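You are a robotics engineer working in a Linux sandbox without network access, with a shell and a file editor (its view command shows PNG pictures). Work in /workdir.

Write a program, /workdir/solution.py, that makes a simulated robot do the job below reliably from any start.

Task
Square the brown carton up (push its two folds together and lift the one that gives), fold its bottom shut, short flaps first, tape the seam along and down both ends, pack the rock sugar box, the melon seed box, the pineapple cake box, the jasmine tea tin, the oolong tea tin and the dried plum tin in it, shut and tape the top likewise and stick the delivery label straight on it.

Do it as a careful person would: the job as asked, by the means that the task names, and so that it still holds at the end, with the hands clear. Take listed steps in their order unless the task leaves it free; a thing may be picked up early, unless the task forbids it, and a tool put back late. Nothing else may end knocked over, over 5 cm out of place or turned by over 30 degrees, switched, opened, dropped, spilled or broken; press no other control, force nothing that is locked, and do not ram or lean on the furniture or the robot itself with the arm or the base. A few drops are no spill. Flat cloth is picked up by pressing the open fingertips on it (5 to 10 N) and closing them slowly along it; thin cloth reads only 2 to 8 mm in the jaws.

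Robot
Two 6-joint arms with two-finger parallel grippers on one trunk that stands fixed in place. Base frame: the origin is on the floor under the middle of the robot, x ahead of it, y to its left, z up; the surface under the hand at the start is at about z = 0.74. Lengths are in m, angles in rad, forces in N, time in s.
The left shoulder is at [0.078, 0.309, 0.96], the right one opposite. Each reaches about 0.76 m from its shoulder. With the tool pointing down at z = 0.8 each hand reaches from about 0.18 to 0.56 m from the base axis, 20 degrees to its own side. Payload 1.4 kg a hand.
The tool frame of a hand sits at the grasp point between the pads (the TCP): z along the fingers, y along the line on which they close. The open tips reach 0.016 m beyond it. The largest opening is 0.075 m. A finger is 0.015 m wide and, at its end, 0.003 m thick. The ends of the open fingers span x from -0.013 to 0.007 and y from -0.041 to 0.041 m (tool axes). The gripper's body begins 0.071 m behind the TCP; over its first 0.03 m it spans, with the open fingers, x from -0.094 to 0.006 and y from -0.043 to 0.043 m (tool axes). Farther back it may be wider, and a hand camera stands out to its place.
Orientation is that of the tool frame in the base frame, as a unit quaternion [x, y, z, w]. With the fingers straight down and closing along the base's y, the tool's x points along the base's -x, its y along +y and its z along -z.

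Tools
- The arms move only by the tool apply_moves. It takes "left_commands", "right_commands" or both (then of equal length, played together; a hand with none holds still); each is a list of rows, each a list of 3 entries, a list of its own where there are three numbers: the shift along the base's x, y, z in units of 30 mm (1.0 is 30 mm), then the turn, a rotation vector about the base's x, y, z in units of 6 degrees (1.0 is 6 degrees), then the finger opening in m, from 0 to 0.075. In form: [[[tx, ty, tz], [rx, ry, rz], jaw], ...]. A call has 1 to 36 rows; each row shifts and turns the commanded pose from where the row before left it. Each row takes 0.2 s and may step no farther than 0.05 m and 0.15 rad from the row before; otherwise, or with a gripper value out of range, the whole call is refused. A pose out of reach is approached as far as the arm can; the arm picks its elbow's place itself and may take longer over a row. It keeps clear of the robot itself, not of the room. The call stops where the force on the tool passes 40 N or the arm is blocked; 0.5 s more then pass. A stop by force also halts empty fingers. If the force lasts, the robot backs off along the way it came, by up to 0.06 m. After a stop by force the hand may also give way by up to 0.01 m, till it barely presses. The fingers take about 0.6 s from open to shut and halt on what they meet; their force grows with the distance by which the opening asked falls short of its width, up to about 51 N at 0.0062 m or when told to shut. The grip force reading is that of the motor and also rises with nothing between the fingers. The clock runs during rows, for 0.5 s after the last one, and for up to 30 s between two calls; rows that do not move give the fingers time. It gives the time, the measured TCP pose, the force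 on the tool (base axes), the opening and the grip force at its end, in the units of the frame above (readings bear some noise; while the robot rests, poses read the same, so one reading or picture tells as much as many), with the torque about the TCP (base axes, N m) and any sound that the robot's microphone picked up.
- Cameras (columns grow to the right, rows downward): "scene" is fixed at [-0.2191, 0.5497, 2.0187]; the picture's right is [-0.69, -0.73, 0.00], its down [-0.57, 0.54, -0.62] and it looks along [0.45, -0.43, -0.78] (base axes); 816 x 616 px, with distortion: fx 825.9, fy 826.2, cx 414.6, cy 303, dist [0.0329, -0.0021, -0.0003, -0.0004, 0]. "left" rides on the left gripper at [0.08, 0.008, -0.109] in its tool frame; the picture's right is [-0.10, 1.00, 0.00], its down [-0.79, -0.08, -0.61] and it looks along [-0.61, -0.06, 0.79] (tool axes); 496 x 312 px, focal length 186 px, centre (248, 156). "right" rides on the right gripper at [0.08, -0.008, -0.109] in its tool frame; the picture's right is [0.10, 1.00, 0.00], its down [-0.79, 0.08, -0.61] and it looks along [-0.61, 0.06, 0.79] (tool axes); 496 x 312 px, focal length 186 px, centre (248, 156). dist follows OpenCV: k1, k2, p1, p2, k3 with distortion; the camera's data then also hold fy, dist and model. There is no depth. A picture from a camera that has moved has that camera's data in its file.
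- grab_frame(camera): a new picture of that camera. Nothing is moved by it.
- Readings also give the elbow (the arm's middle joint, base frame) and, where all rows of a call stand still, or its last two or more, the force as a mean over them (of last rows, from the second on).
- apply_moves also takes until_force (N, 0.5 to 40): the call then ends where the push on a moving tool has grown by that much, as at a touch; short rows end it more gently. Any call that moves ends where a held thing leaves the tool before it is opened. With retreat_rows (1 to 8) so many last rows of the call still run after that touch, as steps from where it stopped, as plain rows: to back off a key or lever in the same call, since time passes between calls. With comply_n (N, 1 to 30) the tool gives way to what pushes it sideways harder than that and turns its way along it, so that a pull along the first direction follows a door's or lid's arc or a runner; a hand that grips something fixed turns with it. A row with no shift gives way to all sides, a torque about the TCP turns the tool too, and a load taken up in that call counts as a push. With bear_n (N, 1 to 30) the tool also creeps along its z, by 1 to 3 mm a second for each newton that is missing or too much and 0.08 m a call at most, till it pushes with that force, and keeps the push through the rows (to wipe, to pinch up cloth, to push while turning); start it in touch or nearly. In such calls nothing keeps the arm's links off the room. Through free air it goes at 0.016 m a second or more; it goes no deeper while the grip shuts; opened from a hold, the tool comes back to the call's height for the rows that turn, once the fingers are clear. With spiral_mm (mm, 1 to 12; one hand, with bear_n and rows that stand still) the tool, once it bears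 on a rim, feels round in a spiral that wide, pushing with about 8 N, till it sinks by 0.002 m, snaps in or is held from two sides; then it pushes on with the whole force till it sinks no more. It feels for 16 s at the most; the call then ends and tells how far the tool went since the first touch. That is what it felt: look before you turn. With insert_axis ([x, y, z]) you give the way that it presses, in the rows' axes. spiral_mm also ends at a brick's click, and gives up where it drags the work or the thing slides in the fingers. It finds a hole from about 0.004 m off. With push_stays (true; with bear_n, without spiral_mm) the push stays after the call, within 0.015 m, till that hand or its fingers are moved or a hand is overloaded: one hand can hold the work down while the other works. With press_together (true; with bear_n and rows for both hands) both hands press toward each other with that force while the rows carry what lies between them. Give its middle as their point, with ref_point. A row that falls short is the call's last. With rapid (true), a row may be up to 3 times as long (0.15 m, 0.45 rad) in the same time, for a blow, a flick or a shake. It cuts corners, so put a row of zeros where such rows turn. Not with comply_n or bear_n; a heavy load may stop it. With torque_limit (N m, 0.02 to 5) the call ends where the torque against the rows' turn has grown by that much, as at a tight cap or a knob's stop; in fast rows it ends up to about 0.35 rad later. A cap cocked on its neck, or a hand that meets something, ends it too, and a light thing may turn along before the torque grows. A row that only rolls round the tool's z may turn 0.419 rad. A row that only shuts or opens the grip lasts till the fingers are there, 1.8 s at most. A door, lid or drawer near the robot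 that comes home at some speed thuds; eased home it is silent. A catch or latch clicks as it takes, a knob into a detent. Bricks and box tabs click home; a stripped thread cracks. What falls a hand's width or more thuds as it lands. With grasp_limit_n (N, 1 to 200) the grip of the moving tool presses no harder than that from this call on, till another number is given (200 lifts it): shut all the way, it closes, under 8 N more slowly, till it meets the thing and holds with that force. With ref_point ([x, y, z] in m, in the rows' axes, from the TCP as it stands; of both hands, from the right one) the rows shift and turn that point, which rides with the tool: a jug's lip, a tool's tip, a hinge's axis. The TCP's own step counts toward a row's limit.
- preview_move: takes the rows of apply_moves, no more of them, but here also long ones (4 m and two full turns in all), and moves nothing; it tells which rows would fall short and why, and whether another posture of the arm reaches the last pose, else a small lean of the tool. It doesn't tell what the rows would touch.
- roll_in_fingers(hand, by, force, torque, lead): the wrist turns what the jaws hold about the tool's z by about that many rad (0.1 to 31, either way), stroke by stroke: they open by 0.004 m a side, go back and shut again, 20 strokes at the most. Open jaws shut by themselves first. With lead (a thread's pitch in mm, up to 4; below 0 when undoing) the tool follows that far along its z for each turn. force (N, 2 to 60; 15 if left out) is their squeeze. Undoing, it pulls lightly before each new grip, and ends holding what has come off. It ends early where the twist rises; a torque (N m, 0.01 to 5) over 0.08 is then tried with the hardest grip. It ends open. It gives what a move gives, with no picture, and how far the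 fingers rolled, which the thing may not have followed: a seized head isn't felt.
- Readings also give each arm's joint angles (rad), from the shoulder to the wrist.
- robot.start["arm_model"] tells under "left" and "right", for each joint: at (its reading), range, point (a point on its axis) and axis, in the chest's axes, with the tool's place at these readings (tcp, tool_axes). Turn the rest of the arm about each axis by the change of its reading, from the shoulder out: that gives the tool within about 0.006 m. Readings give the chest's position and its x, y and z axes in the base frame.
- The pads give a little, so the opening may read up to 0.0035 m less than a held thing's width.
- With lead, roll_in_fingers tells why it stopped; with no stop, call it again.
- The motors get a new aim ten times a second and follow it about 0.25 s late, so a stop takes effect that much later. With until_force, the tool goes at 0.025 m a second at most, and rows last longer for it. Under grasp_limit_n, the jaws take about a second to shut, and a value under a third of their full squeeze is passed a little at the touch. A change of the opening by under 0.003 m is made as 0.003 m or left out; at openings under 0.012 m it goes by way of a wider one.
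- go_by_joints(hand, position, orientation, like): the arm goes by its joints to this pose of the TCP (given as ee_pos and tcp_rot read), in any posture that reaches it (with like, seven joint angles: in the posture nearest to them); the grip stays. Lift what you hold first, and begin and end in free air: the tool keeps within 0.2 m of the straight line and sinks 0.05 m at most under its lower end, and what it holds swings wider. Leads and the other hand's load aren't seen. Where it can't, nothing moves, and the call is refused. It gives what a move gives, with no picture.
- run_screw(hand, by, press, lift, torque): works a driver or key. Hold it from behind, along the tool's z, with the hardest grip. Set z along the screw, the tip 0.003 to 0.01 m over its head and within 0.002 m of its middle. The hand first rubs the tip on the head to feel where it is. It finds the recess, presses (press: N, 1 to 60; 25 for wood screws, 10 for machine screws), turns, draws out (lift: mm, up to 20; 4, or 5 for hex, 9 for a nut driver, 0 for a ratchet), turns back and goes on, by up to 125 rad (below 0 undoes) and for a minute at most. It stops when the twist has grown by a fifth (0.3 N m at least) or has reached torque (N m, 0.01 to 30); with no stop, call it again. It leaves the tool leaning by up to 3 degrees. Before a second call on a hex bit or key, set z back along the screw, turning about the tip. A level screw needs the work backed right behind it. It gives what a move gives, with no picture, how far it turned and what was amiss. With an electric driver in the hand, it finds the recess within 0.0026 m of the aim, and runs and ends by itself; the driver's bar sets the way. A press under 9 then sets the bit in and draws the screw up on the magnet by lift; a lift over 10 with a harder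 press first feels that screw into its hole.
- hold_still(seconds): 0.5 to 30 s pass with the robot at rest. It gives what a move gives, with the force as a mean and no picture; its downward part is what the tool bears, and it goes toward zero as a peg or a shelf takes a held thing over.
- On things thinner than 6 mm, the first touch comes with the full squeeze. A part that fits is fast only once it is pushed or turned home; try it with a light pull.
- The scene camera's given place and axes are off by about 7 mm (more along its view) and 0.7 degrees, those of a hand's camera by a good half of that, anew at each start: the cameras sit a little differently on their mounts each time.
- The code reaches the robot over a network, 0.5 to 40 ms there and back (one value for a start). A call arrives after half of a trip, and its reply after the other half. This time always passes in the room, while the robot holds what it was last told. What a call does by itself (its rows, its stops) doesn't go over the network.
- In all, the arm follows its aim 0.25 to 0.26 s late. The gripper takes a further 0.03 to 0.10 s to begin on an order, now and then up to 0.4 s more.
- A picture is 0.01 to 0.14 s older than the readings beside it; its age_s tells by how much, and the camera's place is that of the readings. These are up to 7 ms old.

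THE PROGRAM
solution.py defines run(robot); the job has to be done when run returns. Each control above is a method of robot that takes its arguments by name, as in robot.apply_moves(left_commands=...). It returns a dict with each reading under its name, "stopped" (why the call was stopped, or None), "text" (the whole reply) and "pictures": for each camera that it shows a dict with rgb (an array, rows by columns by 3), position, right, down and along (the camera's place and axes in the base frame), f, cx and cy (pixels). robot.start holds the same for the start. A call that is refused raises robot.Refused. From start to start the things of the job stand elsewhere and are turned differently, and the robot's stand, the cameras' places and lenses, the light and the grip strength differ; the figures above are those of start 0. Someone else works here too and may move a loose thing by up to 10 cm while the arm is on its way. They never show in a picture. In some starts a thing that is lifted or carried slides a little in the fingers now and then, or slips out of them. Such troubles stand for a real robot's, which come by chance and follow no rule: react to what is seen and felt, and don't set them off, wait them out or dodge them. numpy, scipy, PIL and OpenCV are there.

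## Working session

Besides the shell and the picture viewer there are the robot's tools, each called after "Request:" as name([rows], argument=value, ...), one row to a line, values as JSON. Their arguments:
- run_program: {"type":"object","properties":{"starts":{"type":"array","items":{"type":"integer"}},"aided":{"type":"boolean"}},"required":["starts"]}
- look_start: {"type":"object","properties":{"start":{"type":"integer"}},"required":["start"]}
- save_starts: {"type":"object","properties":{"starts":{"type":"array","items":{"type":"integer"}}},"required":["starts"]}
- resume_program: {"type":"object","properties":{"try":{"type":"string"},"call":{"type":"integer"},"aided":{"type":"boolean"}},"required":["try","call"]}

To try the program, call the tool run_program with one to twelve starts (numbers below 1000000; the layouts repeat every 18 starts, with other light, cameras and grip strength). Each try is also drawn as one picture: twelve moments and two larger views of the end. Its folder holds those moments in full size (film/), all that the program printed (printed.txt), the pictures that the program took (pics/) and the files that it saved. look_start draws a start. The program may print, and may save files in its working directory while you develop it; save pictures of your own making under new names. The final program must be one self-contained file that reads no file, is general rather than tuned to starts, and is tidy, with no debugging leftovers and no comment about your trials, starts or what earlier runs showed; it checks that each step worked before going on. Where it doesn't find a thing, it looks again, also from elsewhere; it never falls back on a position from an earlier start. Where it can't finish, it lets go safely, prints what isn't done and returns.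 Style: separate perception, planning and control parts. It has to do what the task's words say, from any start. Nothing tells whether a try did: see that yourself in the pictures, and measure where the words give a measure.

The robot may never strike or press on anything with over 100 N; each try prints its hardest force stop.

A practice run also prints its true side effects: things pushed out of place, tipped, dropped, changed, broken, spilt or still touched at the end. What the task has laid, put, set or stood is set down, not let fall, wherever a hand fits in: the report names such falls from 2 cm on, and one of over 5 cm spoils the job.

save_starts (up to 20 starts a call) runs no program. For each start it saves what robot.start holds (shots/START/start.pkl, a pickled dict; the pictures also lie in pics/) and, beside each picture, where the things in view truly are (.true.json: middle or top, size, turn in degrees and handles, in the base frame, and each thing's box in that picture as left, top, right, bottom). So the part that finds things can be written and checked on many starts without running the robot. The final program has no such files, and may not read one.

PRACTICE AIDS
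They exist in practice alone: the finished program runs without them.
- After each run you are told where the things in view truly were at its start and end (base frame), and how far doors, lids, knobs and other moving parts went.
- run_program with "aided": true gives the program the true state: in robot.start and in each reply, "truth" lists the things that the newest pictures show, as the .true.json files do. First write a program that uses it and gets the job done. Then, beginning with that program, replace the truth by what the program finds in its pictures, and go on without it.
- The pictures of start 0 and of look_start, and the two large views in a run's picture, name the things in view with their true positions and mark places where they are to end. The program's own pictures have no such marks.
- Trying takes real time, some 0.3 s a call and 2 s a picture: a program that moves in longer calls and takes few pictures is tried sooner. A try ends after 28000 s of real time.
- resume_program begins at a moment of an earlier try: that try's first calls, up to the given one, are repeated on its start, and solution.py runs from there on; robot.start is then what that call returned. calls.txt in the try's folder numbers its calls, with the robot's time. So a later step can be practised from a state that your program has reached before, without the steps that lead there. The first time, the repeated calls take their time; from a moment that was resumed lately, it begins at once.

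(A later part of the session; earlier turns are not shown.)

Request:
run_program(starts=[28,29,30,31,32,33,34,35,36], aided=true)

```text
start 28: the program ran to its end; ended at 125 s after 51 calls; force stops 0; side effects: none; picture: runs/087_start28/film.png
truly, at the start (base frame, m): brown carton middle [0.299, -0.045, 0.742], turned -90.0 degrees; rock sugar box middle [0.21, 0.305, 0.758], turned -28.0 degrees; brown carton inside top [0.254, -0.045, 0.818], turned -90.0 degrees; melon seed box middle [0.551, 0.267, 0.759], turned 110.0 degrees; pineapple cake box middle [0.225, 0.179, 0.755], turned -103.0 degrees; jasmine tea tin middle [0.527, 0.153, 0.76], turned -40.0 degrees; oolong tea tin middle [0.426, 0.13, 0.76], turned -121.0 degrees; dried plum tin middle [0.421, 0.281, 0.757], turned 50.0 degrees; delivery label middle [0.529, 0.01, 0.815], turned -90.0 degrees; brown carton left wall middle [0.299, -0.01, 0.748], turned to 2.0 degrees (shut 90.0, open 0.0); brown carton left bottom flap middle [0.214, -0.01, 0.748], turned to 0.0 degrees (shut 90.0, open 0.0); brown carton front bottom flap middle [0.21, -0.045, 0.742], turned to 0.0 degrees (shut 90.0, open 0.0); brown carton left top flap middle [0.384, -0.01, 0.748], turned to 0.0 degrees (shut 90.0, open 0.0); brown carton front top flap middle [0.388, -0.045, 0.742], turned to 0.0 degrees (shut 90.0, open 0.0); brown carton back wall middle [0.299, -0.195, 0.751], turned to 178.0 degrees (shut 90.0, open 0.0); brown carton back bottom flap middle [0.21, -0.195, 0.751], turned to 0.0 degrees (shut 90.0, open 0.0)
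truly, at the end (base frame, m): brown carton middle [0.299, -0.045, 0.742], turned -90.0 degrees; rock sugar box middle [0.21, 0.305, 0.758], turned -28.0 degrees; brown carton inside top [0.254, -0.045, 0.818], turned -90.0 degrees; melon seed box middle [0.551, 0.267, 0.759], turned 110.0 degrees; pineapple cake box middle [0.225, 0.179, 0.755], turned -103.0 degrees; jasmine tea tin middle [0.527, 0.153, 0.76], turned -40.0 degrees; oolong tea tin middle [0.426, 0.13, 0.76], turned -121.0 degrees; dried plum tin middle [0.421, 0.281, 0.757], turned 50.0 degrees; delivery label middle [0.529, 0.01, 0.815], turned -90.0 degrees; long post middle [0.319, -0.671, 0.827], turned 90.0 degrees; red tape gun middle [0.333, -0.453, 0.769], turned 5.0 degrees; long post middle [0.369, -0.671, 0.827], turned 90.0 degrees; copper valve needle middle [0.269, -0.719, 0.805], turned 90.0 degrees; long post middle [0.419, -0.671, 0.827], turned 90.0 degrees; short post middle [0.319, -0.719, 0.791], turned 90.0 degrees; short post middle [0.369, -0.719, 0.791], turned 90.0 degrees
truly, parts that move: brown carton left wall turns from 90 (shut) to 0 (open) degrees: 2 at the start, 2 to 2 on the way, 2 at the end; brown carton left bottom flap turns from 90 (shut) to 0 (open) degrees: 0 at the start, 0 to 0 on the way, 0 at the end; brown carton front bottom flap turns from 90 (shut) to 0 (open) degrees: 0 at the start, 0 to 0 on the way, 0 at the end; brown carton left top flap turns from 90 (shut) to 0 (open) degrees: 0 at the start, 0 to 0 on the way, 0 at the end; brown carton front top flap turns from 90 (shut) to 0 (open) degrees: 0 at the start, 0 to 0 on the way, 0 at the end; brown carton back wall turns from 90 (shut) to 0 (open) degrees: 178 at the start, 178 to 178 on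 the way, 178 at the end; brown carton back bottom flap turns from 90 (shut) to 0 (open) degrees: 0 at the start, 0 to 0 on the way, 0 at the end; brown carton back top flap turns from 90 (shut) to 0 (open) degrees: 0 at the start, 0 to 0 on the way, 0 at the end
TROUBLE in 1 no way to move the carton | manoeuvre:2413 < move_to:2567 < square_up:2572 call 51 recovered at [33, 42]

start 29: the program ran to its end; ended at 516 s after 189 calls; force stops 0; side effects: none; picture: runs/087_start29/film.png
truly, at the start (base frame, m): brown carton middle [0.386, -0.183, 0.742], turned -104.0 degrees; rock sugar box middle [0.285, 0.217, 0.758], turned 1.0 degrees; brown carton inside top [0.343, -0.172, 0.818], turned -104.0 degrees; melon seed box middle [0.474, 0.027, 0.759], turned 14.0 degrees; pineapple cake box middle [0.512, 0.194, 0.755], turned -158.0 degrees; jasmine tea tin middle [0.353, 0.089, 0.76], turned 28.0 degrees; oolong tea tin middle [0.66, 0.014, 0.76], turned -2.0 degrees; dried plum tin middle [0.558, 0.087, 0.757], turned -28.0 degrees; delivery label middle [0.579, -0.09, 0.815], turned -90.0 degrees; brown carton left wall middle [0.395, -0.149, 0.748], turned to 2.0 degrees (shut 90.0, open 0.0); brown carton front bottom flap middle [0.3, -0.161, 0.742], turned to 0.0 degrees (shut 90.0, open 0.0); brown carton left bottom flap middle [0.312, -0.128, 0.748], turned to 0.0 degrees (shut 90.0, open 0.0); brown carton back wall middle [0.35, -0.328, 0.751], turned to 178.0 degrees (shut 90.0, open 0.0); brown carton back bottom flap middle [0.264, -0.307, 0.751], turned to 0.0 degrees (shut 90.0, open 0.0); brown carton left top flap middle [0.477, -0.169, 0.748], turned to 0.0 degrees (shut 90.0, open 0.0); brown carton front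 top flap middle [0.472, -0.204, 0.742], turned to 0.0 degrees (shut 90.0, open 0.0)
truly, at the end (base frame, m): brown carton middle [0.214, -0.276, 0.866], turned -62.0 degrees; rock sugar box middle [0.285, 0.217, 0.758], turned 1.0 degrees; brown carton inside top [0.283, -0.239, 0.91], turned -62.0 degrees; melon seed box middle [0.474, 0.027, 0.759], turned 14.0 degrees; pineapple cake box middle [0.512, 0.194, 0.755], turned -158.0 degrees; jasmine tea tin middle [0.353, 0.089, 0.76], turned 28.0 degrees; oolong tea tin middle [0.66, 0.014, 0.76], turned -2.0 degrees; dried plum tin middle [0.558, 0.087, 0.757], turned -28.0 degrees; delivery label middle [0.579, -0.09, 0.815], turned -90.0 degrees; brown carton front bottom flap middle [0.23, -0.268, 0.952], turned to 23.7 degrees (shut 90.0, open 0.0); brown carton right bottom flap middle [0.317, -0.304, 0.915], turned to 84.5 degrees (shut 90.0, open 0.0); brown carton back bottom flap middle [0.331, -0.212, 0.946], turned to 35.3 degrees (shut 90.0, open 0.0); brown carton left bottom flap middle [0.248, -0.173, 0.91], turned to 93.2 degrees (shut 90.0, open 0.0); brown carton front top flap middle [0.214, -0.277, 0.778], turned to 1.2 degrees (shut 90.0, open 0.0); red tape gun middle [0.383, -0.553, 0.769], turned 5.0 degrees
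truly, parts that move: brown carton left wall turns from 90 (shut) to 0 (open) degrees: 2 at the start, 2 to 135 on the way, 90.6 at the end; brown carton front bottom flap turns from 90 (shut) to 0 (open) degrees: 0 at the start, -19.9 to 55.6 on the way, 23.7 at the end; brown carton left bottom flap turns from 90 (shut) to 0 (open) degrees: 0 at the start, 0 to 156.3 on the way, 93.2 at the end; brown carton back wall turns from 90 (shut) to 0 (open) degrees: 178 at the start, 45 to 178 on the way, 89.4 at the end; brown carton back bottom flap turns from 90 (shut) to 0 (open) degrees: 0 at the start, -1.3 to 65.2 on the way, 35.3 at the end; brown carton left top flap turns from 90 (shut) to 0 (open) degrees: 0 at the start, 0 to 0 on the way, -0 at the end; brown carton front top flap turns from 90 (shut) to 0 (open) degrees: 0 at the start, -1.5 to 1.3 on the way, 1.2 at the end; brown carton back top flap turns from 90 (shut) to 0 (open) degrees: 0 at the start, -18.9 to 0 on the way, -18.9 at the end
TROUBLE in 4 no way to move the carton | manoeuvre:2413 < move_to:2567 < fold_long_flaps:2615 < tape:2661 call 189 recovered at [169, 173]

start 30: the program ran to its end; ended at 532 s after 199 calls; force stops 0; side effects: none; picture: runs/087_start30/film.png
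truly, at the start (base frame, m): brown carton middle [0.5, -0.048, 0.742], turned -85.0 degrees; rock sugar box middle [0.392, 0.276, 0.758], turned 57.0 degrees; brown carton inside top [0.455, -0.052, 0.818], turned -85.0 degrees; melon seed box middle [0.502, 0.233, 0.759], turned 36.0 degrees; pineapple cake box middle [0.499, 0.132, 0.755], turned -41.0 degrees; jasmine tea tin middle [0.632, 0.176, 0.76], turned -52.0 degrees; oolong tea tin middle [0.77, 0.181, 0.76], turned 44.0 degrees; dried plum tin middle [0.687, 0.261, 0.757], turned -84.0 degrees; delivery label middle [0.74, 0.023, 0.815], turned -88.0 degrees; brown carton front bottom flap middle [0.411, -0.055, 0.742], turned to 0.0 degrees (shut 90.0, open 0.0); brown carton left bottom flap middle [0.412, -0.02, 0.748], turned to 0.0 degrees (shut 90.0, open 0.0); brown carton back bottom flap middle [0.423, -0.205, 0.751], turned to 0.0 degrees (shut 90.0, open 0.0); brown carton left wall middle [0.497, -0.013, 0.748], turned to 2.0 degrees (shut 90.0, open 0.0); brown carton back wall middle [0.512, -0.198, 0.751], turned to 178.0 degrees (shut 90.0, open 0.0); brown carton left top flap middle [0.582, -0.006, 0.748], turned to 0.0 degrees (shut 90.0, open 0.0); brown carton front top flap middle [0.588, -0.041, 0.742], turned to 0.0 degrees (shut 90.0, open 0.0)
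truly, at the end (base frame, m): brown carton middle [0.323, -0.059, 0.866], turned -104.0 degrees; rock sugar box middle [0.392, 0.276, 0.758], turned 57.0 degrees; brown carton inside top [0.398, -0.078, 0.911], turned -104.0 degrees; melon seed box middle [0.502, 0.233, 0.759], turned 36.0 degrees; jasmine tea tin middle [0.632, 0.176, 0.76], turned -52.0 degrees; oolong tea tin middle [0.77, 0.181, 0.76], turned 44.0 degrees; dried plum tin middle [0.687, 0.261, 0.757], turned -84.0 degrees; delivery label middle [0.74, 0.023, 0.815], turned -88.0 degrees; brown carton back bottom flap middle [0.445, -0.093, 0.943], turned to 46.6 degrees (shut 90.0, open 0.0); brown carton left bottom flap middle [0.415, -0.008, 0.911], turned to 93.8 degrees (shut 90.0, open 0.0); brown carton front bottom flap middle [0.342, -0.064, 0.95], turned to 29.7 degrees (shut 90.0, open 0.0); brown carton left wall middle [0.425, 0.029, 0.866], turned to 88.8 degrees (shut 90.0, open 0.0); brown carton back wall middle [0.471, -0.1, 0.866], turned to 91.2 degrees (shut 90.0, open 0.0); brown carton right bottom flap middle [0.38, -0.151, 0.915], turned to 87.6 degrees (shut 90.0, open 0.0); brown carton right wall middle [0.37, -0.188, 0.866], turned to 88.8 degrees (shut 90.0, open 0.0); brown carton back top flap middle [0.471, -0.1, 0.778], turned to 1.2 degrees (shut 90.0, open 0.0)
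truly, parts that move: brown carton front bottom flap turns from 90 (shut) to 0 (open) degrees: 0 at the start, -6.8 to 73.3 on the way, 29.7 at the end; brown carton left bottom flap turns from 90 (shut) to 0 (open) degrees: 0 at the start, 0 to 158 on the way, 93.8 at the end; brown carton back bottom flap turns from 90 (shut) to 0 (open) degrees: 0 at the start, 0 to 84.5 on the way, 46.6 at the end; brown carton left wall turns from 90 (shut) to 0 (open) degrees: 2 at the start, 2 to 135 on the way, 88.8 at the end; brown carton back wall turns from 90 (shut) to 0 (open) degrees: 178 at the start, 45 to 178 on the way, 91.2 at the end; brown carton left top flap turns from 90 (shut) to 0 (open) degrees: 0 at the start, 0 to 0 on the way, 0 at the end; brown carton front top flap turns from 90 (shut) to 0 (open) degrees: 0 at the start, -1.3 to 0.4 on the way, 0.3 at the end; brown carton back top flap turns from 90 (shut) to 0 (open) degrees: 0 at the start, 0 to 1.2 on the way, 1.2 at the end
TROUBLE in 4 the carton is not to be seen as it should be | inspect:2430 < recover:2518 call 199 recovered at [179, 185]

start 31: the program ran to its end; ended at 856 s after 355 calls; force stops 0; side effects: none; picture: runs/087_start31/film.png
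truly, at the start (base frame, m): brown carton middle [0.419, -0.168, 0.742], turned -73.0 degrees; rock sugar box middle [0.283, 0.184, 0.758], turned 61.0 degrees; brown carton inside top [0.376, -0.181, 0.818], turned -73.0 degrees; melon seed box middle [0.382, 0.164, 0.759], turned 44.0 degrees; pineapple cake box middle [0.508, 0.206, 0.755], turned -53.0 degrees; jasmine tea tin middle [0.289, 0.022, 0.76], turned -49.0 degrees; oolong tea tin middle [0.515, 0.065, 0.76], turned 126.0 degrees; dried plum tin middle [0.636, 0.137, 0.757], turned 70.0 degrees; delivery label middle [0.672, -0.091, 0.815], turned -119.0 degrees; brown carton left bottom flap middle [0.328, -0.159, 0.748], turned to 0.0 degrees (shut 90.0, open 0.0); brown carton front bottom flap middle [0.334, -0.194, 0.742], turned to 0.0 degrees (shut 90.0, open 0.0); brown carton left wall middle [0.409, -0.135, 0.748], turned to 2.0 degrees (shut 90.0, open 0.0); brown carton back bottom flap middle [0.377, -0.337, 0.751], turned to 0.0 degrees (shut 90.0, open 0.0); brown carton back wall middle [0.462, -0.312, 0.751], turned to 178.0 degrees (shut 90.0, open 0.0); brown carton left top flap middle [0.49, -0.11, 0.748], turned to 0.0 degrees (shut 90.0, open 0.0); brown carton front top flap middle [0.504, -0.143, 0.742], turned to 0.0 degrees (shut 90.0, open 0.0)
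truly, at the end (base frame, m): brown carton middle [0.382, -0.186, 0.866], turned -46.0 degrees; rock sugar box middle [0.283, 0.184, 0.758], turned 61.0 degrees; brown carton inside top [0.437, -0.133, 0.911], turned -46.0 degrees; melon seed box middle [0.382, 0.164, 0.759], turned 44.0 degrees; pineapple cake box middle [0.508, 0.206, 0.755], turned -53.0 degrees; jasmine tea tin middle [0.289, 0.022, 0.76], turned -49.0 degrees; oolong tea tin middle [0.515, 0.065, 0.76], turned 126.0 degrees; dried plum tin middle [0.636, 0.137, 0.757], turned 70.0 degrees; delivery label middle [0.672, -0.091, 0.815], turned -119.0 degrees; red tape gun middle [0.445, -0.599, 0.769], turned 25.0 degrees; long post middle [0.419, -0.771, 0.827], turned 90.0 degrees; long post middle [0.469, -0.771, 0.827], turned 90.0 degrees; long post middle [0.519, -0.771, 0.827], turned 90.0 degrees; post block middle [0.444, -0.795, 0.755], turned -90.0 degrees; copper valve needle middle [0.369, -0.819, 0.805], turned 90.0 degrees; short post middle [0.419, -0.819, 0.791], turned 90.0 degrees
truly, parts that move: brown carton left bottom flap turns from 90 (shut) to 0 (open) degrees: 0 at the start, 0 to 150.3 on the way, 90 at the end; brown carton front bottom flap turns from 90 (shut) to 0 (open) degrees: 0 at the start, -17.5 to 90.2 on the way, 90.2 at the end; brown carton left wall turns from 90 (shut) to 0 (open) degrees: 2 at the start, 2 to 135 on the way, 89 at the end; brown carton back bottom flap turns from 90 (shut) to 0 (open) degrees: 0 at the start, -0.7 to 90.3 on the way, 90.3 at the end; brown carton back wall turns from 90 (shut) to 0 (open) degrees: 178 at the start, 45 to 178 on the way, 91 at the end; brown carton left top flap turns from 90 (shut) to 0 (open) degrees: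 0 at the start, 0 to 0 on the way, 0 at the end; brown carton front top flap turns from 90 (shut) to 0 (open) degrees: 0 at the start, -0.6 to 1.5 on the way, 0.4 at the end; brown carton back top flap turns from 90 (shut) to 0 (open) degrees: 0 at the start, 0 to 1.5 on the way, 1 at the end
TROUBLE in 4 the tape does not come off the roll | perform:2404 < manoeuvre:2414 < tape:2666 call 355 recovered at [224, 288]

start 32: the program ran to its end; ended at 852 s after 330 calls; force stops 0; side effects: none; picture: runs/087_start32/film.png
truly, at the start (base frame, m): brown carton middle [0.352, -0.226, 0.742], turned -92.0 degrees; rock sugar box middle [0.257, 0.132, 0.758], turned 43.0 degrees; brown carton inside top [0.308, -0.225, 0.818], turned -92.0 degrees; melon seed box middle [0.364, 0.091, 0.759], turned -55.0 degrees; pineapple cake box middle [0.57, 0.122, 0.755], turned -83.0 degrees; jasmine tea tin middle [0.325, -0.048, 0.76], turned 120.0 degrees; oolong tea tin middle [0.435, 0.001, 0.76], turned 0.0 degrees; dried plum tin middle [0.481, 0.082, 0.757], turned 122.0 degrees; delivery label middle [0.587, -0.086, 0.815], turned -90.0 degrees; brown carton left wall middle [0.354, -0.191, 0.748], turned to 2.0 degrees (shut 90.0, open 0.0); brown carton left bottom flap middle [0.269, -0.188, 0.748], turned to 0.0 degrees (shut 90.0, open 0.0); brown carton front bottom flap middle [0.264, -0.223, 0.742], turned to 0.0 degrees (shut 90.0, open 0.0); brown carton left top flap middle [0.439, -0.194, 0.748], turned to 0.0 degrees (shut 90.0, open 0.0); brown carton front top flap middle [0.441, -0.23, 0.742], turned to 0.0 degrees (shut 90.0, open 0.0); brown carton back wall middle [0.347, -0.376, 0.751], turned to 178.0 degrees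 (shut 90.0, open 0.0); brown carton back bottom flap middle [0.258, -0.373, 0.751], turned to 0.0 degrees (shut 90.0, open 0.0)
truly, at the end (base frame, m): brown carton middle [0.372, -0.202, 0.866], turned -50.0 degrees; rock sugar box middle [0.257, 0.132, 0.758], turned 43.0 degrees; brown carton inside top [0.432, -0.153, 0.909], turned -50.0 degrees; melon seed box middle [0.364, 0.091, 0.759], turned -55.0 degrees; pineapple cake box middle [0.57, 0.122, 0.755], turned -83.0 degrees; jasmine tea tin middle [0.325, -0.048, 0.76], turned 120.0 degrees; oolong tea tin middle [0.439, 0.02, 0.76], turned -1.0 degrees; dried plum tin middle [0.481, 0.082, 0.757], turned 122.0 degrees; delivery label middle [0.587, -0.086, 0.815], turned -90.0 degrees; red tape gun middle [0.358, -0.541, 0.769], turned 15.0 degrees; long post middle [0.369, -0.821, 0.827], turned 90.0 degrees; long post middle [0.419, -0.821, 0.827], turned 90.0 degrees; long post middle [0.469, -0.821, 0.827], turned 90.0 degrees; post block middle [0.394, -0.845, 0.755], turned -90.0 degrees; copper valve needle middle [0.319, -0.869, 0.805], turned 90.0 degrees; short post middle [0.369, -0.869, 0.791], turned 90.0 degrees
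truly, parts that move: brown carton left wall turns from 90 (shut) to 0 (open) degrees: 2 at the start, 2 to 135 on the way, 89.8 at the end; brown carton left bottom flap turns from 90 (shut) to 0 (open) degrees: 0 at the start, 0 to 158.4 on the way, 95.1 at the end; brown carton front bottom flap turns from 90 (shut) to 0 (open) degrees: 0 at the start, -11.2 to 56.9 on the way, 32.1 at the end; brown carton left top flap turns from 90 (shut) to 0 (open) degrees: 0 at the start, -0.3 to 0.6 on the way, 0 at the end; brown carton front top flap turns from 90 (shut) to 0 (open) degrees: 0 at the start, -2.4 to 1.5 on the way, 1.5 at the end; brown carton back wall turns from 90 (shut) to 0 (open) degrees: 178 at the start, 45 to 178 on the way, 89.8 at the end; brown carton back bottom flap turns from 90 (shut) to 0 (open) degrees: 0 at the start, -3 to 68.4 on the way, 37.5 at the end; brown carton back top flap turns from 90 (shut) to 0 (open) degrees: 0 at the start, -24.6 to 1.7 on the way, -21.2 at the end
TROUBLE in 4 the left hand is not where it should be | perform:2400 < manoeuvre:2414 < tape:2666 call 330 recovered at [44, 198, 281]

start 33: the program ran to its end; ended at 358 s after 143 calls; force stops 0; side effects: tea carton right is still touched; tea carton left is still touched; picture: runs/087_start33/film.png
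truly, at the start (base frame, m): brown carton middle [0.382, -0.215, 0.742], turned -75.0 degrees; rock sugar box middle [0.395, 0.12, 0.758], turned -60.0 degrees; brown carton inside top [0.339, -0.226, 0.818], turned -75.0 degrees; melon seed box middle [0.454, -0.004, 0.759], turned 178.0 degrees; pineapple cake box middle [0.618, 0.006, 0.755], turned 69.0 degrees; jasmine tea tin middle [0.359, 0.032, 0.76], turned 62.0 degrees; oolong tea tin middle [0.622, 0.103, 0.76], turned 25.0 degrees; dried plum tin middle [0.531, 0.141, 0.757], turned 54.0 degrees; delivery label middle [0.617, -0.142, 0.815], turned -89.0 degrees; brown carton left bottom flap middle [0.291, -0.202, 0.748], turned to 0.0 degrees (shut 90.0, open 0.0); brown carton front bottom flap middle [0.296, -0.237, 0.742], turned to 0.0 degrees (shut 90.0, open 0.0); brown carton left wall middle [0.373, -0.181, 0.748], turned to 2.0 degrees (shut 90.0, open 0.0); brown carton left top flap middle [0.456, -0.159, 0.748], turned to 0.0 degrees (shut 90.0, open 0.0); brown carton back bottom flap middle [0.335, -0.382, 0.751], turned to 0.0 degrees (shut 90.0, open 0.0); brown carton front top flap middle [0.468, -0.192, 0.742], turned to 0.0 degrees (shut 90.0, open 0.0); brown carton back wall middle [0.42, -0.36, 0.751], turned to 178.0 degrees (shut 90.0, open 0.0)
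truly, at the end (base frame, m): brown carton middle [0.393, -0.152, 0.742], turned -88.0 degrees; rock sugar box middle [0.395, 0.12, 0.758], turned -60.0 degrees; brown carton inside top [0.349, -0.154, 0.818], turned -88.0 degrees; melon seed box middle [0.455, 0.01, 0.759], turned 178.0 degrees; pineapple cake box middle [0.618, 0.006, 0.755], turned 69.0 degrees; jasmine tea tin middle [0.359, 0.032, 0.76], turned 62.0 degrees; oolong tea tin middle [0.622, 0.103, 0.76], turned 25.0 degrees; dried plum tin middle [0.531, 0.141, 0.757], turned 54.0 degrees; delivery label middle [0.617, -0.142, 0.815], turned -89.0 degrees; brown carton right wall middle [0.397, -0.269, 0.818], turned to 85.8 degrees (shut 90.0, open 0.0); brown carton left wall middle [0.39, -0.046, 0.819], turned to 85.8 degrees (shut 90.0, open 0.0); brown carton left bottom flap middle [0.305, -0.049, 0.819], turned to 0.0 degrees (shut 90.0, open 0.0); brown carton right bottom flap middle [0.312, -0.272, 0.818], turned to 0.0 degrees (shut 90.0, open 0.0); brown carton right top flap middle [0.482, -0.266, 0.818], turned to 0.0 degrees (shut 90.0, open 0.0); brown carton left top flap middle [0.474, -0.043, 0.819], turned to 0.0 degrees (shut 90.0, open 0.0); brown carton back wall middle [0.394, -0.163, 0.895], turned to 94.2 degrees (shut 90.0, open 0.0)
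truly, parts that move: brown carton left bottom flap turns from 90 (shut) to 0 (open) degrees: 0 at the start, 0 to 0 on the way, 0 at the end; brown carton front bottom flap turns from 90 (shut) to 0 (open) degrees: 0 at the start, 0 to 1.1 on the way, 1.1 at the end; brown carton left wall turns from 90 (shut) to 0 (open) degrees: 2 at the start, 2 to 135 on the way, 85.8 at the end; brown carton left top flap turns from 90 (shut) to 0 (open) degrees: 0 at the start, 0 to 0 on the way, 0 at the end; brown carton back bottom flap turns from 90 (shut) to 0 (open) degrees: 0 at the start, 0 to 0 on the way, 0 at the end; brown carton front top flap turns from 90 (shut) to 0 (open) degrees: 0 at the start, 0 to 0.1 on the way, 0.1 at the end; brown carton back wall turns from 90 (shut) to 0 (open) degrees: 178 at the start, 45 to 178 on the way, 94.2 at the end; brown carton back top flap turns from 90 (shut) to 0 (open) degrees: 0 at the start, 0 to 0 on the way, 0 at the end
TROUBLE in 2 the left hand is not where it should be | perform:2400 < manoeuvre:2414 < roll:2580 < stand_up:2587 call 143 recovered at [83, 113]

start 34: the program ran to its end; ended at 22 s after 13 calls; force stops 0; side effects: none; picture: runs/087_start34/film.png
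truly, at the start (base frame, m): brown carton middle [0.444, -0.235, 0.742], turned -83.0 degrees; rock sugar box middle [0.477, 0.015, 0.758], turned 127.0 degrees; brown carton inside top [0.4, -0.241, 0.818], turned -83.0 degrees; melon seed box middle [0.41, -0.072, 0.759], turned -105.0 degrees; pineapple cake box middle [0.575, 0.01, 0.755], turned 156.0 degrees; jasmine tea tin middle [0.295, -0.06, 0.76], turned -51.0 degrees; oolong tea tin middle [0.276, 0.056, 0.76], turned -64.0 degrees; dried plum tin middle [0.65, -0.098, 0.757], turned -105.0 degrees; delivery label middle [0.628, -0.212, 0.815], turned -98.0 degrees; brown carton left bottom flap middle [0.356, -0.21, 0.748], turned to 0.0 degrees (shut 90.0, open 0.0); brown carton front bottom flap middle [0.356, -0.246, 0.742], turned to 0.0 degrees (shut 90.0, open 0.0); brown carton left wall middle [0.44, -0.201, 0.748], turned to 2.0 degrees (shut 90.0, open 0.0); brown carton back bottom flap middle [0.374, -0.395, 0.751], turned to 0.0 degrees (shut 90.0, open 0.0); brown carton back wall middle [0.462, -0.384, 0.751], turned to 178.0 degrees (shut 90.0, open 0.0); brown carton left top flap middle [0.525, -0.191, 0.748], turned to 0.0 degrees (shut 90.0, open 0.0); brown carton front top flap middle [0.533, -0.225, 0.742], turned to 0.0 degrees (shut 90.0, open 0.0)
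truly, at the end (base frame, m): brown carton middle [0.444, -0.235, 0.742], turned -83.0 degrees; rock sugar box middle [0.477, 0.015, 0.758], turned 127.0 degrees; brown carton inside top [0.4, -0.241, 0.818], turned -83.0 degrees; melon seed box middle [0.41, -0.072, 0.759], turned -105.0 degrees; pineapple cake box middle [0.575, 0.01, 0.755], turned 156.0 degrees; jasmine tea tin middle [0.295, -0.06, 0.76], turned -51.0 degrees; oolong tea tin middle [0.276, 0.056, 0.76], turned -64.0 degrees; dried plum tin middle [0.65, -0.098, 0.757], turned -105.0 degrees; delivery label middle [0.628, -0.212, 0.815], turned -98.0 degrees
truly, parts that move: brown carton left bottom flap turns from 90 (shut) to 0 (open) degrees: 0 at the start, 0 to 0 on the way, 0 at the end; brown carton front bottom flap turns from 90 (shut) to 0 (open) degrees: 0 at the start, 0 to 0 on the way, 0 at the end; brown carton left wall turns from 90 (shut) to 0 (open) degrees: 2 at the start, 2 to 2 on the way, 2 at the end; brown carton back bottom flap turns from 90 (shut) to 0 (open) degrees: 0 at the start, 0 to 0 on the way, 0 at the end; brown carton back wall turns from 90 (shut) to 0 (open) degrees: 178 at the start, 178 to 178 on the way, 178 at the end; brown carton left top flap turns from 90 (shut) to 0 (open) degrees: 0 at the start, 0 to 0 on the way, 0 at the end; brown carton front top flap turns from 90 (shut) to 0 (open) degrees: 0 at the start, 0 to 0 on the way, 0 at the end
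TROUBLE in 0 the carton is not to be seen | survey:2526 call 13 recovered at [3, 8]

start 35: the program ran to its end; ended at 178 s after 73 calls; force stops 0; side effects: none; picture: runs/087_start35/film.png
truly, at the start (base frame, m): rock sugar box middle [0.574, 0.239, 0.758], turned 177.0 degrees; brown carton inside top [0.392, -0.149, 0.818], turned -93.0 degrees; melon seed box middle [0.525, 0.013, 0.759], turned 143.0 degrees; pineapple cake box middle [0.418, 0.005, 0.755], turned 82.0 degrees; jasmine tea tin middle [0.275, 0.031, 0.76], turned 61.0 degrees; oolong tea tin middle [0.649, 0.185, 0.76], turned 34.0 degrees; dried plum tin middle [0.502, 0.15, 0.757], turned 132.0 degrees; delivery label middle [0.629, -0.04, 0.815], turned -90.0 degrees; brown carton left bottom flap middle [0.354, -0.112, 0.748], turned to 0.0 degrees (shut 90.0, open 0.0); brown carton front bottom flap middle [0.348, -0.147, 0.742], turned to 0.0 degrees (shut 90.0, open 0.0); brown carton left wall middle [0.438, -0.116, 0.748], turned to 2.0 degrees (shut 90.0, open 0.0); brown carton back bottom flap middle [0.341, -0.297, 0.751], turned to 0.0 degrees (shut 90.0, open 0.0); brown carton back wall middle [0.43, -0.301, 0.751], turned to 178.0 degrees (shut 90.0, open 0.0); brown carton left top flap middle [0.523, -0.12, 0.748], turned to 0.0 degrees (shut 90.0, open 0.0); brown carton front top flap middle [0.526, -0.155, 0.742], turned to 0.0 degrees (shut 90.0, open 0.0); brown carton back top flap middle [0.518, -0.305, 0.751], turned to 0.0 degrees (shut 90.0, open 0.0)
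truly, at the end (base frame, m): brown carton middle [0.328, -0.184, 0.742], turned -82.0 degrees; rock sugar box middle [0.574, 0.239, 0.758], turned 177.0 degrees; brown carton inside top [0.283, -0.19, 0.818], turned -82.0 degrees; melon seed box middle [0.525, 0.013, 0.759], turned 143.0 degrees; pineapple cake box middle [0.418, 0.005, 0.755], turned 82.0 degrees; jasmine tea tin middle [0.275, 0.031, 0.76], turned 61.0 degrees; oolong tea tin middle [0.649, 0.185, 0.76], turned 34.0 degrees; dried plum tin middle [0.502, 0.15, 0.757], turned 132.0 degrees; delivery label middle [0.629, -0.04, 0.815], turned -90.0 degrees; brown carton back bottom flap middle [0.262, -0.345, 0.751], turned to 0.0 degrees (shut 90.0, open 0.0); brown carton back wall middle [0.35, -0.332, 0.751], turned to 178.0 degrees (shut 90.0, open 0.0); brown carton front bottom flap middle [0.24, -0.197, 0.742], turned to 0.1 degrees (shut 90.0, open 0.0); brown carton left bottom flap middle [0.238, -0.162, 0.748], turned to 0.0 degrees (shut 90.0, open 0.0)
truly, parts that move: brown carton left bottom flap turns from 90 (shut) to 0 (open) degrees: 0 at the start, 0 to 0 on the way, 0 at the end; brown carton front bottom flap turns from 90 (shut) to 0 (open) degrees: 0 at the start, 0 to 0.1 on the way, 0.1 at the end; brown carton left wall turns from 90 (shut) to 0 (open) degrees: 2 at the start, 2 to 2 on the way, 2 at the end; brown carton back bottom flap turns from 90 (shut) to 0 (open) degrees: 0 at the start, 0 to 0 on the way, 0 at the end; brown carton back wall turns from 90 (shut) to 0 (open) degrees: 178 at the start, 178 to 178 on the way, 178 at the end; brown carton left top flap turns from 90 (shut) to 0 (open) degrees: 0 at the start, 0 to 0 on the way, 0 at the end;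 brown carton front top flap turns from 90 (shut) to 0 (open) degrees: 0 at the start, 0 to 0 on the way, 0 at the end; brown carton back top flap turns from 90 (shut) to 0 (open) degrees: 0 at the start, 0 to 0 on the way, 0 at the end
TROUBLE in 1 no way to square the carton up | manoeuvre:2413 < square_up:2573 call 73 recovered at [44, 64]

start 36: the program ran to its end; ended at 1238 s after 598 calls; force stops 0; side effects: none; picture: runs/087_start36/film.png
truly, at the start (base frame, m): brown carton middle [0.411, -0.158, 0.742], turned -86.0 degrees; rock sugar box middle [0.603, 0.145, 0.758], turned 8.0 degrees; brown carton inside top [0.366, -0.162, 0.818], turned -86.0 degrees; melon seed box middle [0.45, 0.15, 0.759], turned 157.0 degrees; pineapple cake box middle [0.66, -0.007, 0.755], turned -118.0 degrees; jasmine tea tin middle [0.34, 0.171, 0.76], turned -101.0 degrees; oolong tea tin middle [0.47, 0.046, 0.76], turned 104.0 degrees; dried plum tin middle [0.544, 0.015, 0.757], turned -81.0 degrees; delivery label middle [0.629, -0.14, 0.815], turned -90.0 degrees; brown carton left bottom flap middle [0.324, -0.13, 0.748], turned to 0.0 degrees (shut 90.0, open 0.0); brown carton front bottom flap middle [0.322, -0.165, 0.742], turned to 0.0 degrees (shut 90.0, open 0.0); brown carton left wall middle [0.408, -0.123, 0.748], turned to 2.0 degrees (shut 90.0, open 0.0); brown carton back bottom flap middle [0.333, -0.314, 0.751], turned to 0.0 degrees (shut 90.0, open 0.0); brown carton back wall middle [0.422, -0.308, 0.751], turned to 178.0 degrees (shut 90.0, open 0.0); brown carton left top flap middle [0.493, -0.117, 0.748], turned to 0.0 degrees (shut 90.0, open 0.0); brown carton front top flap middle [0.5, -0.152, 0.742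], turned to 0.0 degrees (shut 90.0, open 0.0)
truly, at the end (base frame, m): brown carton middle [0.495, -0.1, 0.792], turned -65.0 degrees; rock sugar box middle [0.458, -0.123, 0.763], turned -154.0 degrees; brown carton inside top [0.426, -0.132, 0.748], turned -65.0 degrees; melon seed box middle [0.395, -0.152, 0.764], turned 23.0 degrees; pineapple cake box middle [0.422, -0.211, 0.802], turned -166.0 degrees; jasmine tea tin middle [0.485, -0.184, 0.767], turned -160.0 degrees; oolong tea tin middle [0.422, -0.209, 0.767], turned 25.0 degrees; dried plum tin middle [0.482, -0.181, 0.804], turned -144.0 degrees; delivery label middle [0.629, -0.14, 0.815], turned -90.0 degrees; brown carton back top flap middle [0.357, -0.166, 0.881], turned to 1.2 degrees (shut 90.0, open 0.0); brown carton right top flap middle [0.461, -0.208, 0.864], turned to 49.9 degrees (shut 90.0, open 0.0); brown carton back wall middle [0.357, -0.166, 0.792], turned to 90.8 degrees (shut 90.0, open 0.0); red tape gun middle [0.427, -0.59, 0.769], turned 18.0 degrees; brown carton right wall middle [0.473, -0.235, 0.792], turned to 89.2 degrees (shut 90.0, open 0.0)
truly, parts that move: brown carton left bottom flap turns from 90 (shut) to 0 (open) degrees: 0 at the start, 0 to 155.7 on the way, 90.2 at the end; brown carton front bottom flap turns from 90 (shut) to 0 (open) degrees: 0 at the start, -20.9 to 90.4 on the way, 90 at the end; brown carton left wall turns from 90 (shut) to 0 (open) degrees: 2 at the start, 2 to 135 on the way, 89.2 at the end; brown carton back bottom flap turns from 90 (shut) to 0 (open) degrees: 0 at the start, -1.8 to 90.3 on the way, 90 at the end; brown carton back wall turns from 90 (shut) to 0 (open) degrees: 178 at the start, 45 to 178 on the way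, 90.8 at the end; brown carton left top flap turns from 90 (shut) to 0 (open) degrees: 0 at the start, -1.5 to 155.2 on the way, 93.1 at the end; brown carton front top flap turns from 90 (shut) to 0 (open) degrees: 0 at the start, -1.4 to 1.4 on the way, 0.4 at the end; brown carton back top flap turns from 90 (shut) to 0 (open) degrees: 0 at the start, -3.3 to 2.9 on the way, 1.2 at the end
TROUBLE in 8 no way to fold the far flap | manoeuvre:2413 < fold_long_flaps:2617 < tape:2661 call 598 recovered at [395, 559, 578]
```

```bash
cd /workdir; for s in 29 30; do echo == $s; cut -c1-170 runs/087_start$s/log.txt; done
```

```text
== 29
0 survey call 33 cpu 18 cart(-1,1,0) gun(-2,2,1) feed(-0,2,0) rock(-1,5,1) melo(-0,3,-0) pine(-0,5,-1) oolo(0,4,0) drie(0,4,0) jasm(-1,4,0)
   4 [ 363 -180  742] y-96 t0 sh2 B 0 -0 0 0 T 0 -0 0 0 l e[-1  2 -1] F[-2  1 -4] r e[0 0 1] F[-1 -1 -3]
   saw [ 360 -178  740] y-95 sh0  | true [ 363 -180  742] y-96 t0 sh2 B 0 -0 0 0 T 0 -0 0 0
   3 [ 360 -173  743] y-97 t1 sh72 B 0 -0 0 0 T 0 -0 0 0 l e[-3  0  2] F[ 0 -5 -6] r e[-8 -5 -2] F[  1   6 -10]
   4 [ 364 -174  742] y-95 t0 sh24 B 0 -0 0 0 T 0 -0 0 0 l e[-2  0  1] F[ 0 -4 -6] r e[-2  3  1] F[ 1  0 -1]
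   6 [ 364 -174  742] y-95 t0 sh21 B 0 0 0 0 T 0 -0 0 0 r e[1 0 3] F[0 0 1]
   7 [ 362 -174  743] y-96 t1 sh97 B 0 0 0 0 T 0 -0 0 0 l e[-2  1  2] F[ 1 -1 -4] r e[-7 -4 -2] F[ 0  2 -9]
   9 [ 360 -179  742] y-95 t0 sh135 B 0 0 0 0 T 0 -0 0 0 r e[-7 -4  1] F[ 1  1 -9]
   10 [ 358 -184  742] y-95 t0 sh92 B 0 0 0 0 T 0 -0 0 0 r e[-1  2 -3] F[2 1 0]
   saw [ 357 -184  742] y-95 sh93 1 1 -2 2 | true [ 358 -184  742] y-95 t0 sh92 B 0 0 1 0 T 0 -0 0 0
1 square_up call 66 cpu 10 [ 358 -184  742] y-95 t0 sh92 B 0 0 1 0 T 0 -0 0 0
   3 [ 373 -178  742] y-90 t0 sh105 B 0 0 1 0 T 0 -0 0 0 l e[ 3 -3  0] F[-1 -3  0] r e[-5  2  3] F[ 2  4 -1]
   saw [ 369 -169  742] y-91 sh92 2 -0 -3 4 | true [ 369 -169  742] y-92 t0 sh92 B 0 0 1 0 T 0 -0 0 0
   4 [ 282 -170  866] y-92 t90 sh92 B 0 0 1 0 T 0 -0 0 0 l e[-5 -3  2] F[ 2 -9 -1] r e[-4  4  5] F[ 2  8 -2]
   saw [ 282 -166  866] y-92 sh92 1 -1 1 -2 | true [ 283 -170  866] y-92 t90 sh92 B 0 0 1 0 T 0 -0 -0 0
2 stand_up call 90 cpu 2 [ 283 -170  866] y-92 t90 sh92 B 0 0 1 0 T 0 -0 -0 0
   5 [ 282 -170  866] y-92 t90 sh91 B 0 0 0 0 T 0 -0 -0 0 r e[0 0 3] F[-1  1 -1]
   7 [ 283 -169  866] y-91 t90 sh87 B 0 79 0 0 T 0 -0 -1 0 r e[-1  1  2] F[-1  0 -1]
   saw [ 282 -169  866] y-92 sh89 0 79 -1 -1 | true [ 283 -169  866] y-91 t90 sh87 B 0 79 0 0 T 0 -0 -1 0
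   5 [ 282 -169  866] y-92 t90 sh87 B 0 79 -0 0 T 0 -0 -1 0 l e[ 1 -1  3] F[-1  0 -1]
   7 [ 285 -169  866] y-93 t90 sh92 B 94 79 -1 0 T 0 -0 -1 0 l e[ 2  0 -5] F[-1  1  0]
   saw [ 284 -169  866] y-93 sh93 86 80 -2 -1 | true [ 285 -169  866] y-93 t90 sh92 B 94 79 -1 0 T 0 -0 -1 0
3 fold_short_flaps call 126 cpu 2 [ 285 -169  866] y-93 t90 sh92 B 94 79 -1 0 T 0 -0 -1 0
   3 [ 361 -202  867] y-47 t90 sh90 B 94 79 -2 0 T 0 -0 -1 0 l e[-2  4  1] F[ 2 -3  0]
   saw [ 361 -202  866] y-46 sh90 87 79 -1 -2 | true [ 362 -202  866] y-47 t90 sh90 B 94 79 -1 0 T 0 -0 -0 0
   4 [ 359 -204  866] y-46 t90 sh89 B 94 90 -1 -1 T -0 -0 -0 0 r e[-3  2  0] F[ 0  0 -1]
   5 [ 351 -211  866] y-47 t84 sh87 B 94 96 -20 65 T -0 -0 -0 0 l e[ -4 -10  17] F[  5  -4 -16]
   6 [ 355 -211  867] y-45 t90 sh88 B 94 91 -7 46 T -0 -0 -0 0 l e[ 0 -4  1] F[0 0 0]
   9 [ 355 -211  866] y-45 t90 sh88 B 94 88 -7 36 T -0 -0 -0 0 r e[-1  2  4] F[2 0 1]
   saw [ 356 -207  866] y-46 sh87 88 88 -9 37 | true [ 355 -211  866] y-45 t90 sh88 B 94 88 -7 36 T -0 -0 1 0
   3 [ 364 -204  867] y-46 t90 sh88 B 94 88 -8 36 T -0 -0 1 0 r e[-2  1  2] F[1 0 0]
   saw [ 364 -200  866] y-47 sh87 89 88 -10 36 | true [ 364 -204  866] y-46 t90 sh88 B 94 88 -8 36 T -0 -0 1 0
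   4 [ 359 -209  867] y-47 t90 sh88 B 94 88 -10 57 T -0 -0 1 0 r e[10 18  5] F[-2 -2 -6]
   at leg 5 of 10 [ 349 -220  901] y-49 t106 sh89 B 94 88 55 62 T -0 -0 1 0 [-4. -4. 32.] 0.0035
Trying again: the left hand is not where it should be.
   recover at call 169 [ 349 -220  901] y-49 t106 sh89 B 94 88 55 62 T -0 -0 1 0
Trying again: stopped in row 7 (left hand): the held thing left the tool.
   recover at call 173 [ 301 -236  952] y-54 t130 sh90 B 93 85 24 37 T -0 -0 1 0
   saw [ 213 -270  866] y-61 sh89 73 83 23 78 | true [ 214 -276  866] y-62 t91 sh91 B 93 84 24 35 T -0 -0 1 -19
TROUBLE in 4 no way to move the carton | manoeuvre:2413 < move_to:2567 < fold_long_flaps:2615 < tape:2661 call 189
== 30
0 survey call 33 cpu 17 cart(-2,-3,0) gun(-4,-1,0) feed(-2,-3,0) rock(-1,-0,-0) melo(-1,0,-1) pine(-1,-0,-0) jasm(-1,-1,0) oolo(-2,-2,0) drie(0,-2,0)
   4 [439 -88 742] y-95 t0 sh2 B 0 -1 0 0 T 0 -0 0 0 l e[-3  0  1] F[-4  1 -5] r e[-4 -2 -1] F[-1  0 -6]
   saw [436 -89 740] y-95 sh0  | true [439 -88 742] y-95 t0 sh2 B 0 -1 0 0 T 0 -0 0 0
   3 [436 -80 743] y-98 t1 sh65 B 0 -1 0 0 T 0 -0 0 0 l e[-2  0  4] F[ 0 -4 -6] r e[-17 -12  -5] F[  2   7 -10]
   4 [440 -80 742] y-96 t0 sh22 B 0 -1 0 0 T 0 -0 0 0 l e[-2  1  4] F[ 0 -4 -5] r e[2 0 3] F[-1  0  0]
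   6 [440 -80 742] y-96 t0 sh21 B 0 -1 0 0 T 0 -0 0 0 r e[3 0 2] F[-1 -1  0]
   7 [440 -81 743] y-96 t1 sh93 B 0 -1 0 0 T 0 -0 0 0 l e[-1  1  4] F[ 0  0 -4] r e[-4 -8 -1] F[  2   2 -12]
   9 [ 433 -105  742] y-96 t0 sh135 B 0 -1 0 0 T 0 -0 0 0 r e[ -8 -17   2] F[  2   4 -11]
   10 [ 434 -106  742] y-96 t0 sh92 B 0 -1 0 0 T 0 -0 0 0 r e[-1 -1 -7] F[2 0 1]
   saw [ 432 -110  742] y-96 sh92 -0 3 -0 -0 | true [ 434 -106  742] y-96 t0 sh92 B 0 -0 0 0 T 0 -0 0 0
1 square_up call 66 cpu 5 [ 434 -106  742] y-96 t0 sh92 B 0 -0 0 0 T 0 -0 0 0
   4 [ 335 -109  866] y-102 t90 sh104 B 0 -0 0 0 T 0 -0 0 0 l e[-7 -7  7] F[ 0 -7 -1] r e[-4  5  0] F[2 6 0]
   saw [ 333 -107  866] y-101 sh99 0 1 2 -2 | true [ 337 -107  866] y-101 t90 sh100 B 0 -0 0 0 T 0 -0 -0 0
2 stand_up call 80 cpu 1 [ 337 -107  866] y-101 t90 sh100 B 0 -0 0 0 T 0 -0 -0 0
   3 [ 353 -118  867] y-88 t90 sh90 B 0 -0 0 0 T 0 -0 0 0 l e[2 1 2] F[-2  1  0]
   saw [ 350 -119  866] y-87 sh90 0 0 1 -2 | true [ 353 -118  866] y-88 t90 sh90 B 0 -0 0 0 T 0 -0 0 0
   5 [ 350 -118  866] y-87 t90 sh90 B 0 -0 0 0 T 0 -0 0 0 r e[ 1 -1 -1] F[-2  0  0]
   7 [ 352 -118  866] y-87 t90 sh87 B 0 95 0 0 T 0 -0 -1 0 r e[-1 -2 -1] F[1 0 1]
   saw [ 350 -120  866] y-88 sh88 -0 94 1 -2 | true [ 352 -118  866] y-87 t90 sh87 B 0 95 0 0 T 0 -0 -1 0
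   5 [ 351 -118  866] y-88 t90 sh87 B 0 84 0 0 T 0 -0 -0 0 l e[-1  1  6] F[ 0  0 -1]
   7 [ 353 -118  866] y-88 t90 sh92 B 95 84 -0 0 T 0 -0 -0 0 l e[ 2  3 -2] F[-1  1 -1]
   saw [ 349 -121  866] y-88 sh92 83 91 1 -2 | true [ 352 -118  866] y-88 t90 sh92 B 95 84 -0 0 T 0 -0 -1 0
3 fold_short_flaps call 127 cpu 2 [ 352 -118  866] y-88 t90 sh92 B 95 84 -0 0 T 0 -0 -1 0
   3 [ 411 -274  866] y-66 t90 sh90 B 95 84 -0 0 T 0 -0 -1 0 l e[ 4  1 10] F[ 2 -5  0] r e[-3  3  2] F[0 3 0]
   saw [ 407 -276  866] y-66 sh90 76 85 2 -3 | true [ 411 -274  866] y-66 t90 sh90 B 95 84 -0 0 T 0 -0 -1 0
   3 [ 419 -309  867] y-41 t90 sh88 B 95 84 1 0 T 0 -0 -1 0 r e[4 1 1] F[-1 -1  0]
   saw [ 418 -310  866] y-42 sh88 88 85 3 -0 | true [ 419 -309  866] y-41 t90 sh88 B 95 84 1 0 T 0 -0 -0 0
   4 [ 417 -310  866] y-41 t90 sh88 B 95 93 1 1 T 0 -0 -0 0 r e[-2 -2 -2] F[-1  0 -1]
   5 [ 415 -311  866] y-42 t90 sh88 B 95 93 -7 72 T 0 -0 -0 0 l e[-2  1  4] F[ 2 -3 -9]
   6 [ 415 -312  866] y-42 t90 sh88 B 95 93 -1 47 T 0 -0 -0 0 l e[-1  0  3] F[-1  2  0]
   9 [ 415 -312  866] y-42 t90 sh88 B 95 88 -1 40 T 0 -0 -0 0 r e[ 0 -1  2] F[-1  1 -1]
   saw [ 414 -313  866] y-42 sh88 88 89 1 41 | true [ 415 -312  866] y-42 t90 sh88 B 95 88 -1 40 T 0 -0 0 0
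   3 [ 414 -256  868] y-41 t90 sh88 B 95 88 0 40 T 0 -0 0 0 r e[ 1 -5  2] F[0 1 0]
   saw [ 414 -257  866] y-42 sh88 88 90 2 41 | true [ 415 -257  866] y-41 t90 sh88 B 95 88 0 40 T 0 -0 0 0
   4 [ 413 -260  866] y-41 t90 sh88 B 95 89 1 75 T 0 -0 0 0 r e[ 7 10  0] F[-1 -2 -7]
   at leg 5 of 10 [ 413 -262  868] y-42 t91 sh89 B 95 90 73 84 T 0 -0 0 0 [-4. -1.  7.] 0.0027
Trying again: stopped in row 33 (left hand): the arm was blocked.
   recover at call 179 [ 413 -262  868] y-42 t91 sh89 B 95 90 73 84 T 0 -0 0 0
Trying again: stopped in row 2 (left hand): the held thing left the tool.
   recover at call 185 [ 410 -257  889] y-44 t97 sh87 B 94 89 48 57 T 0 -0 0 0
TROUBLE in 4 the carton is not to be seen as it should be | inspect:2430 < recover:2518 call 199
```

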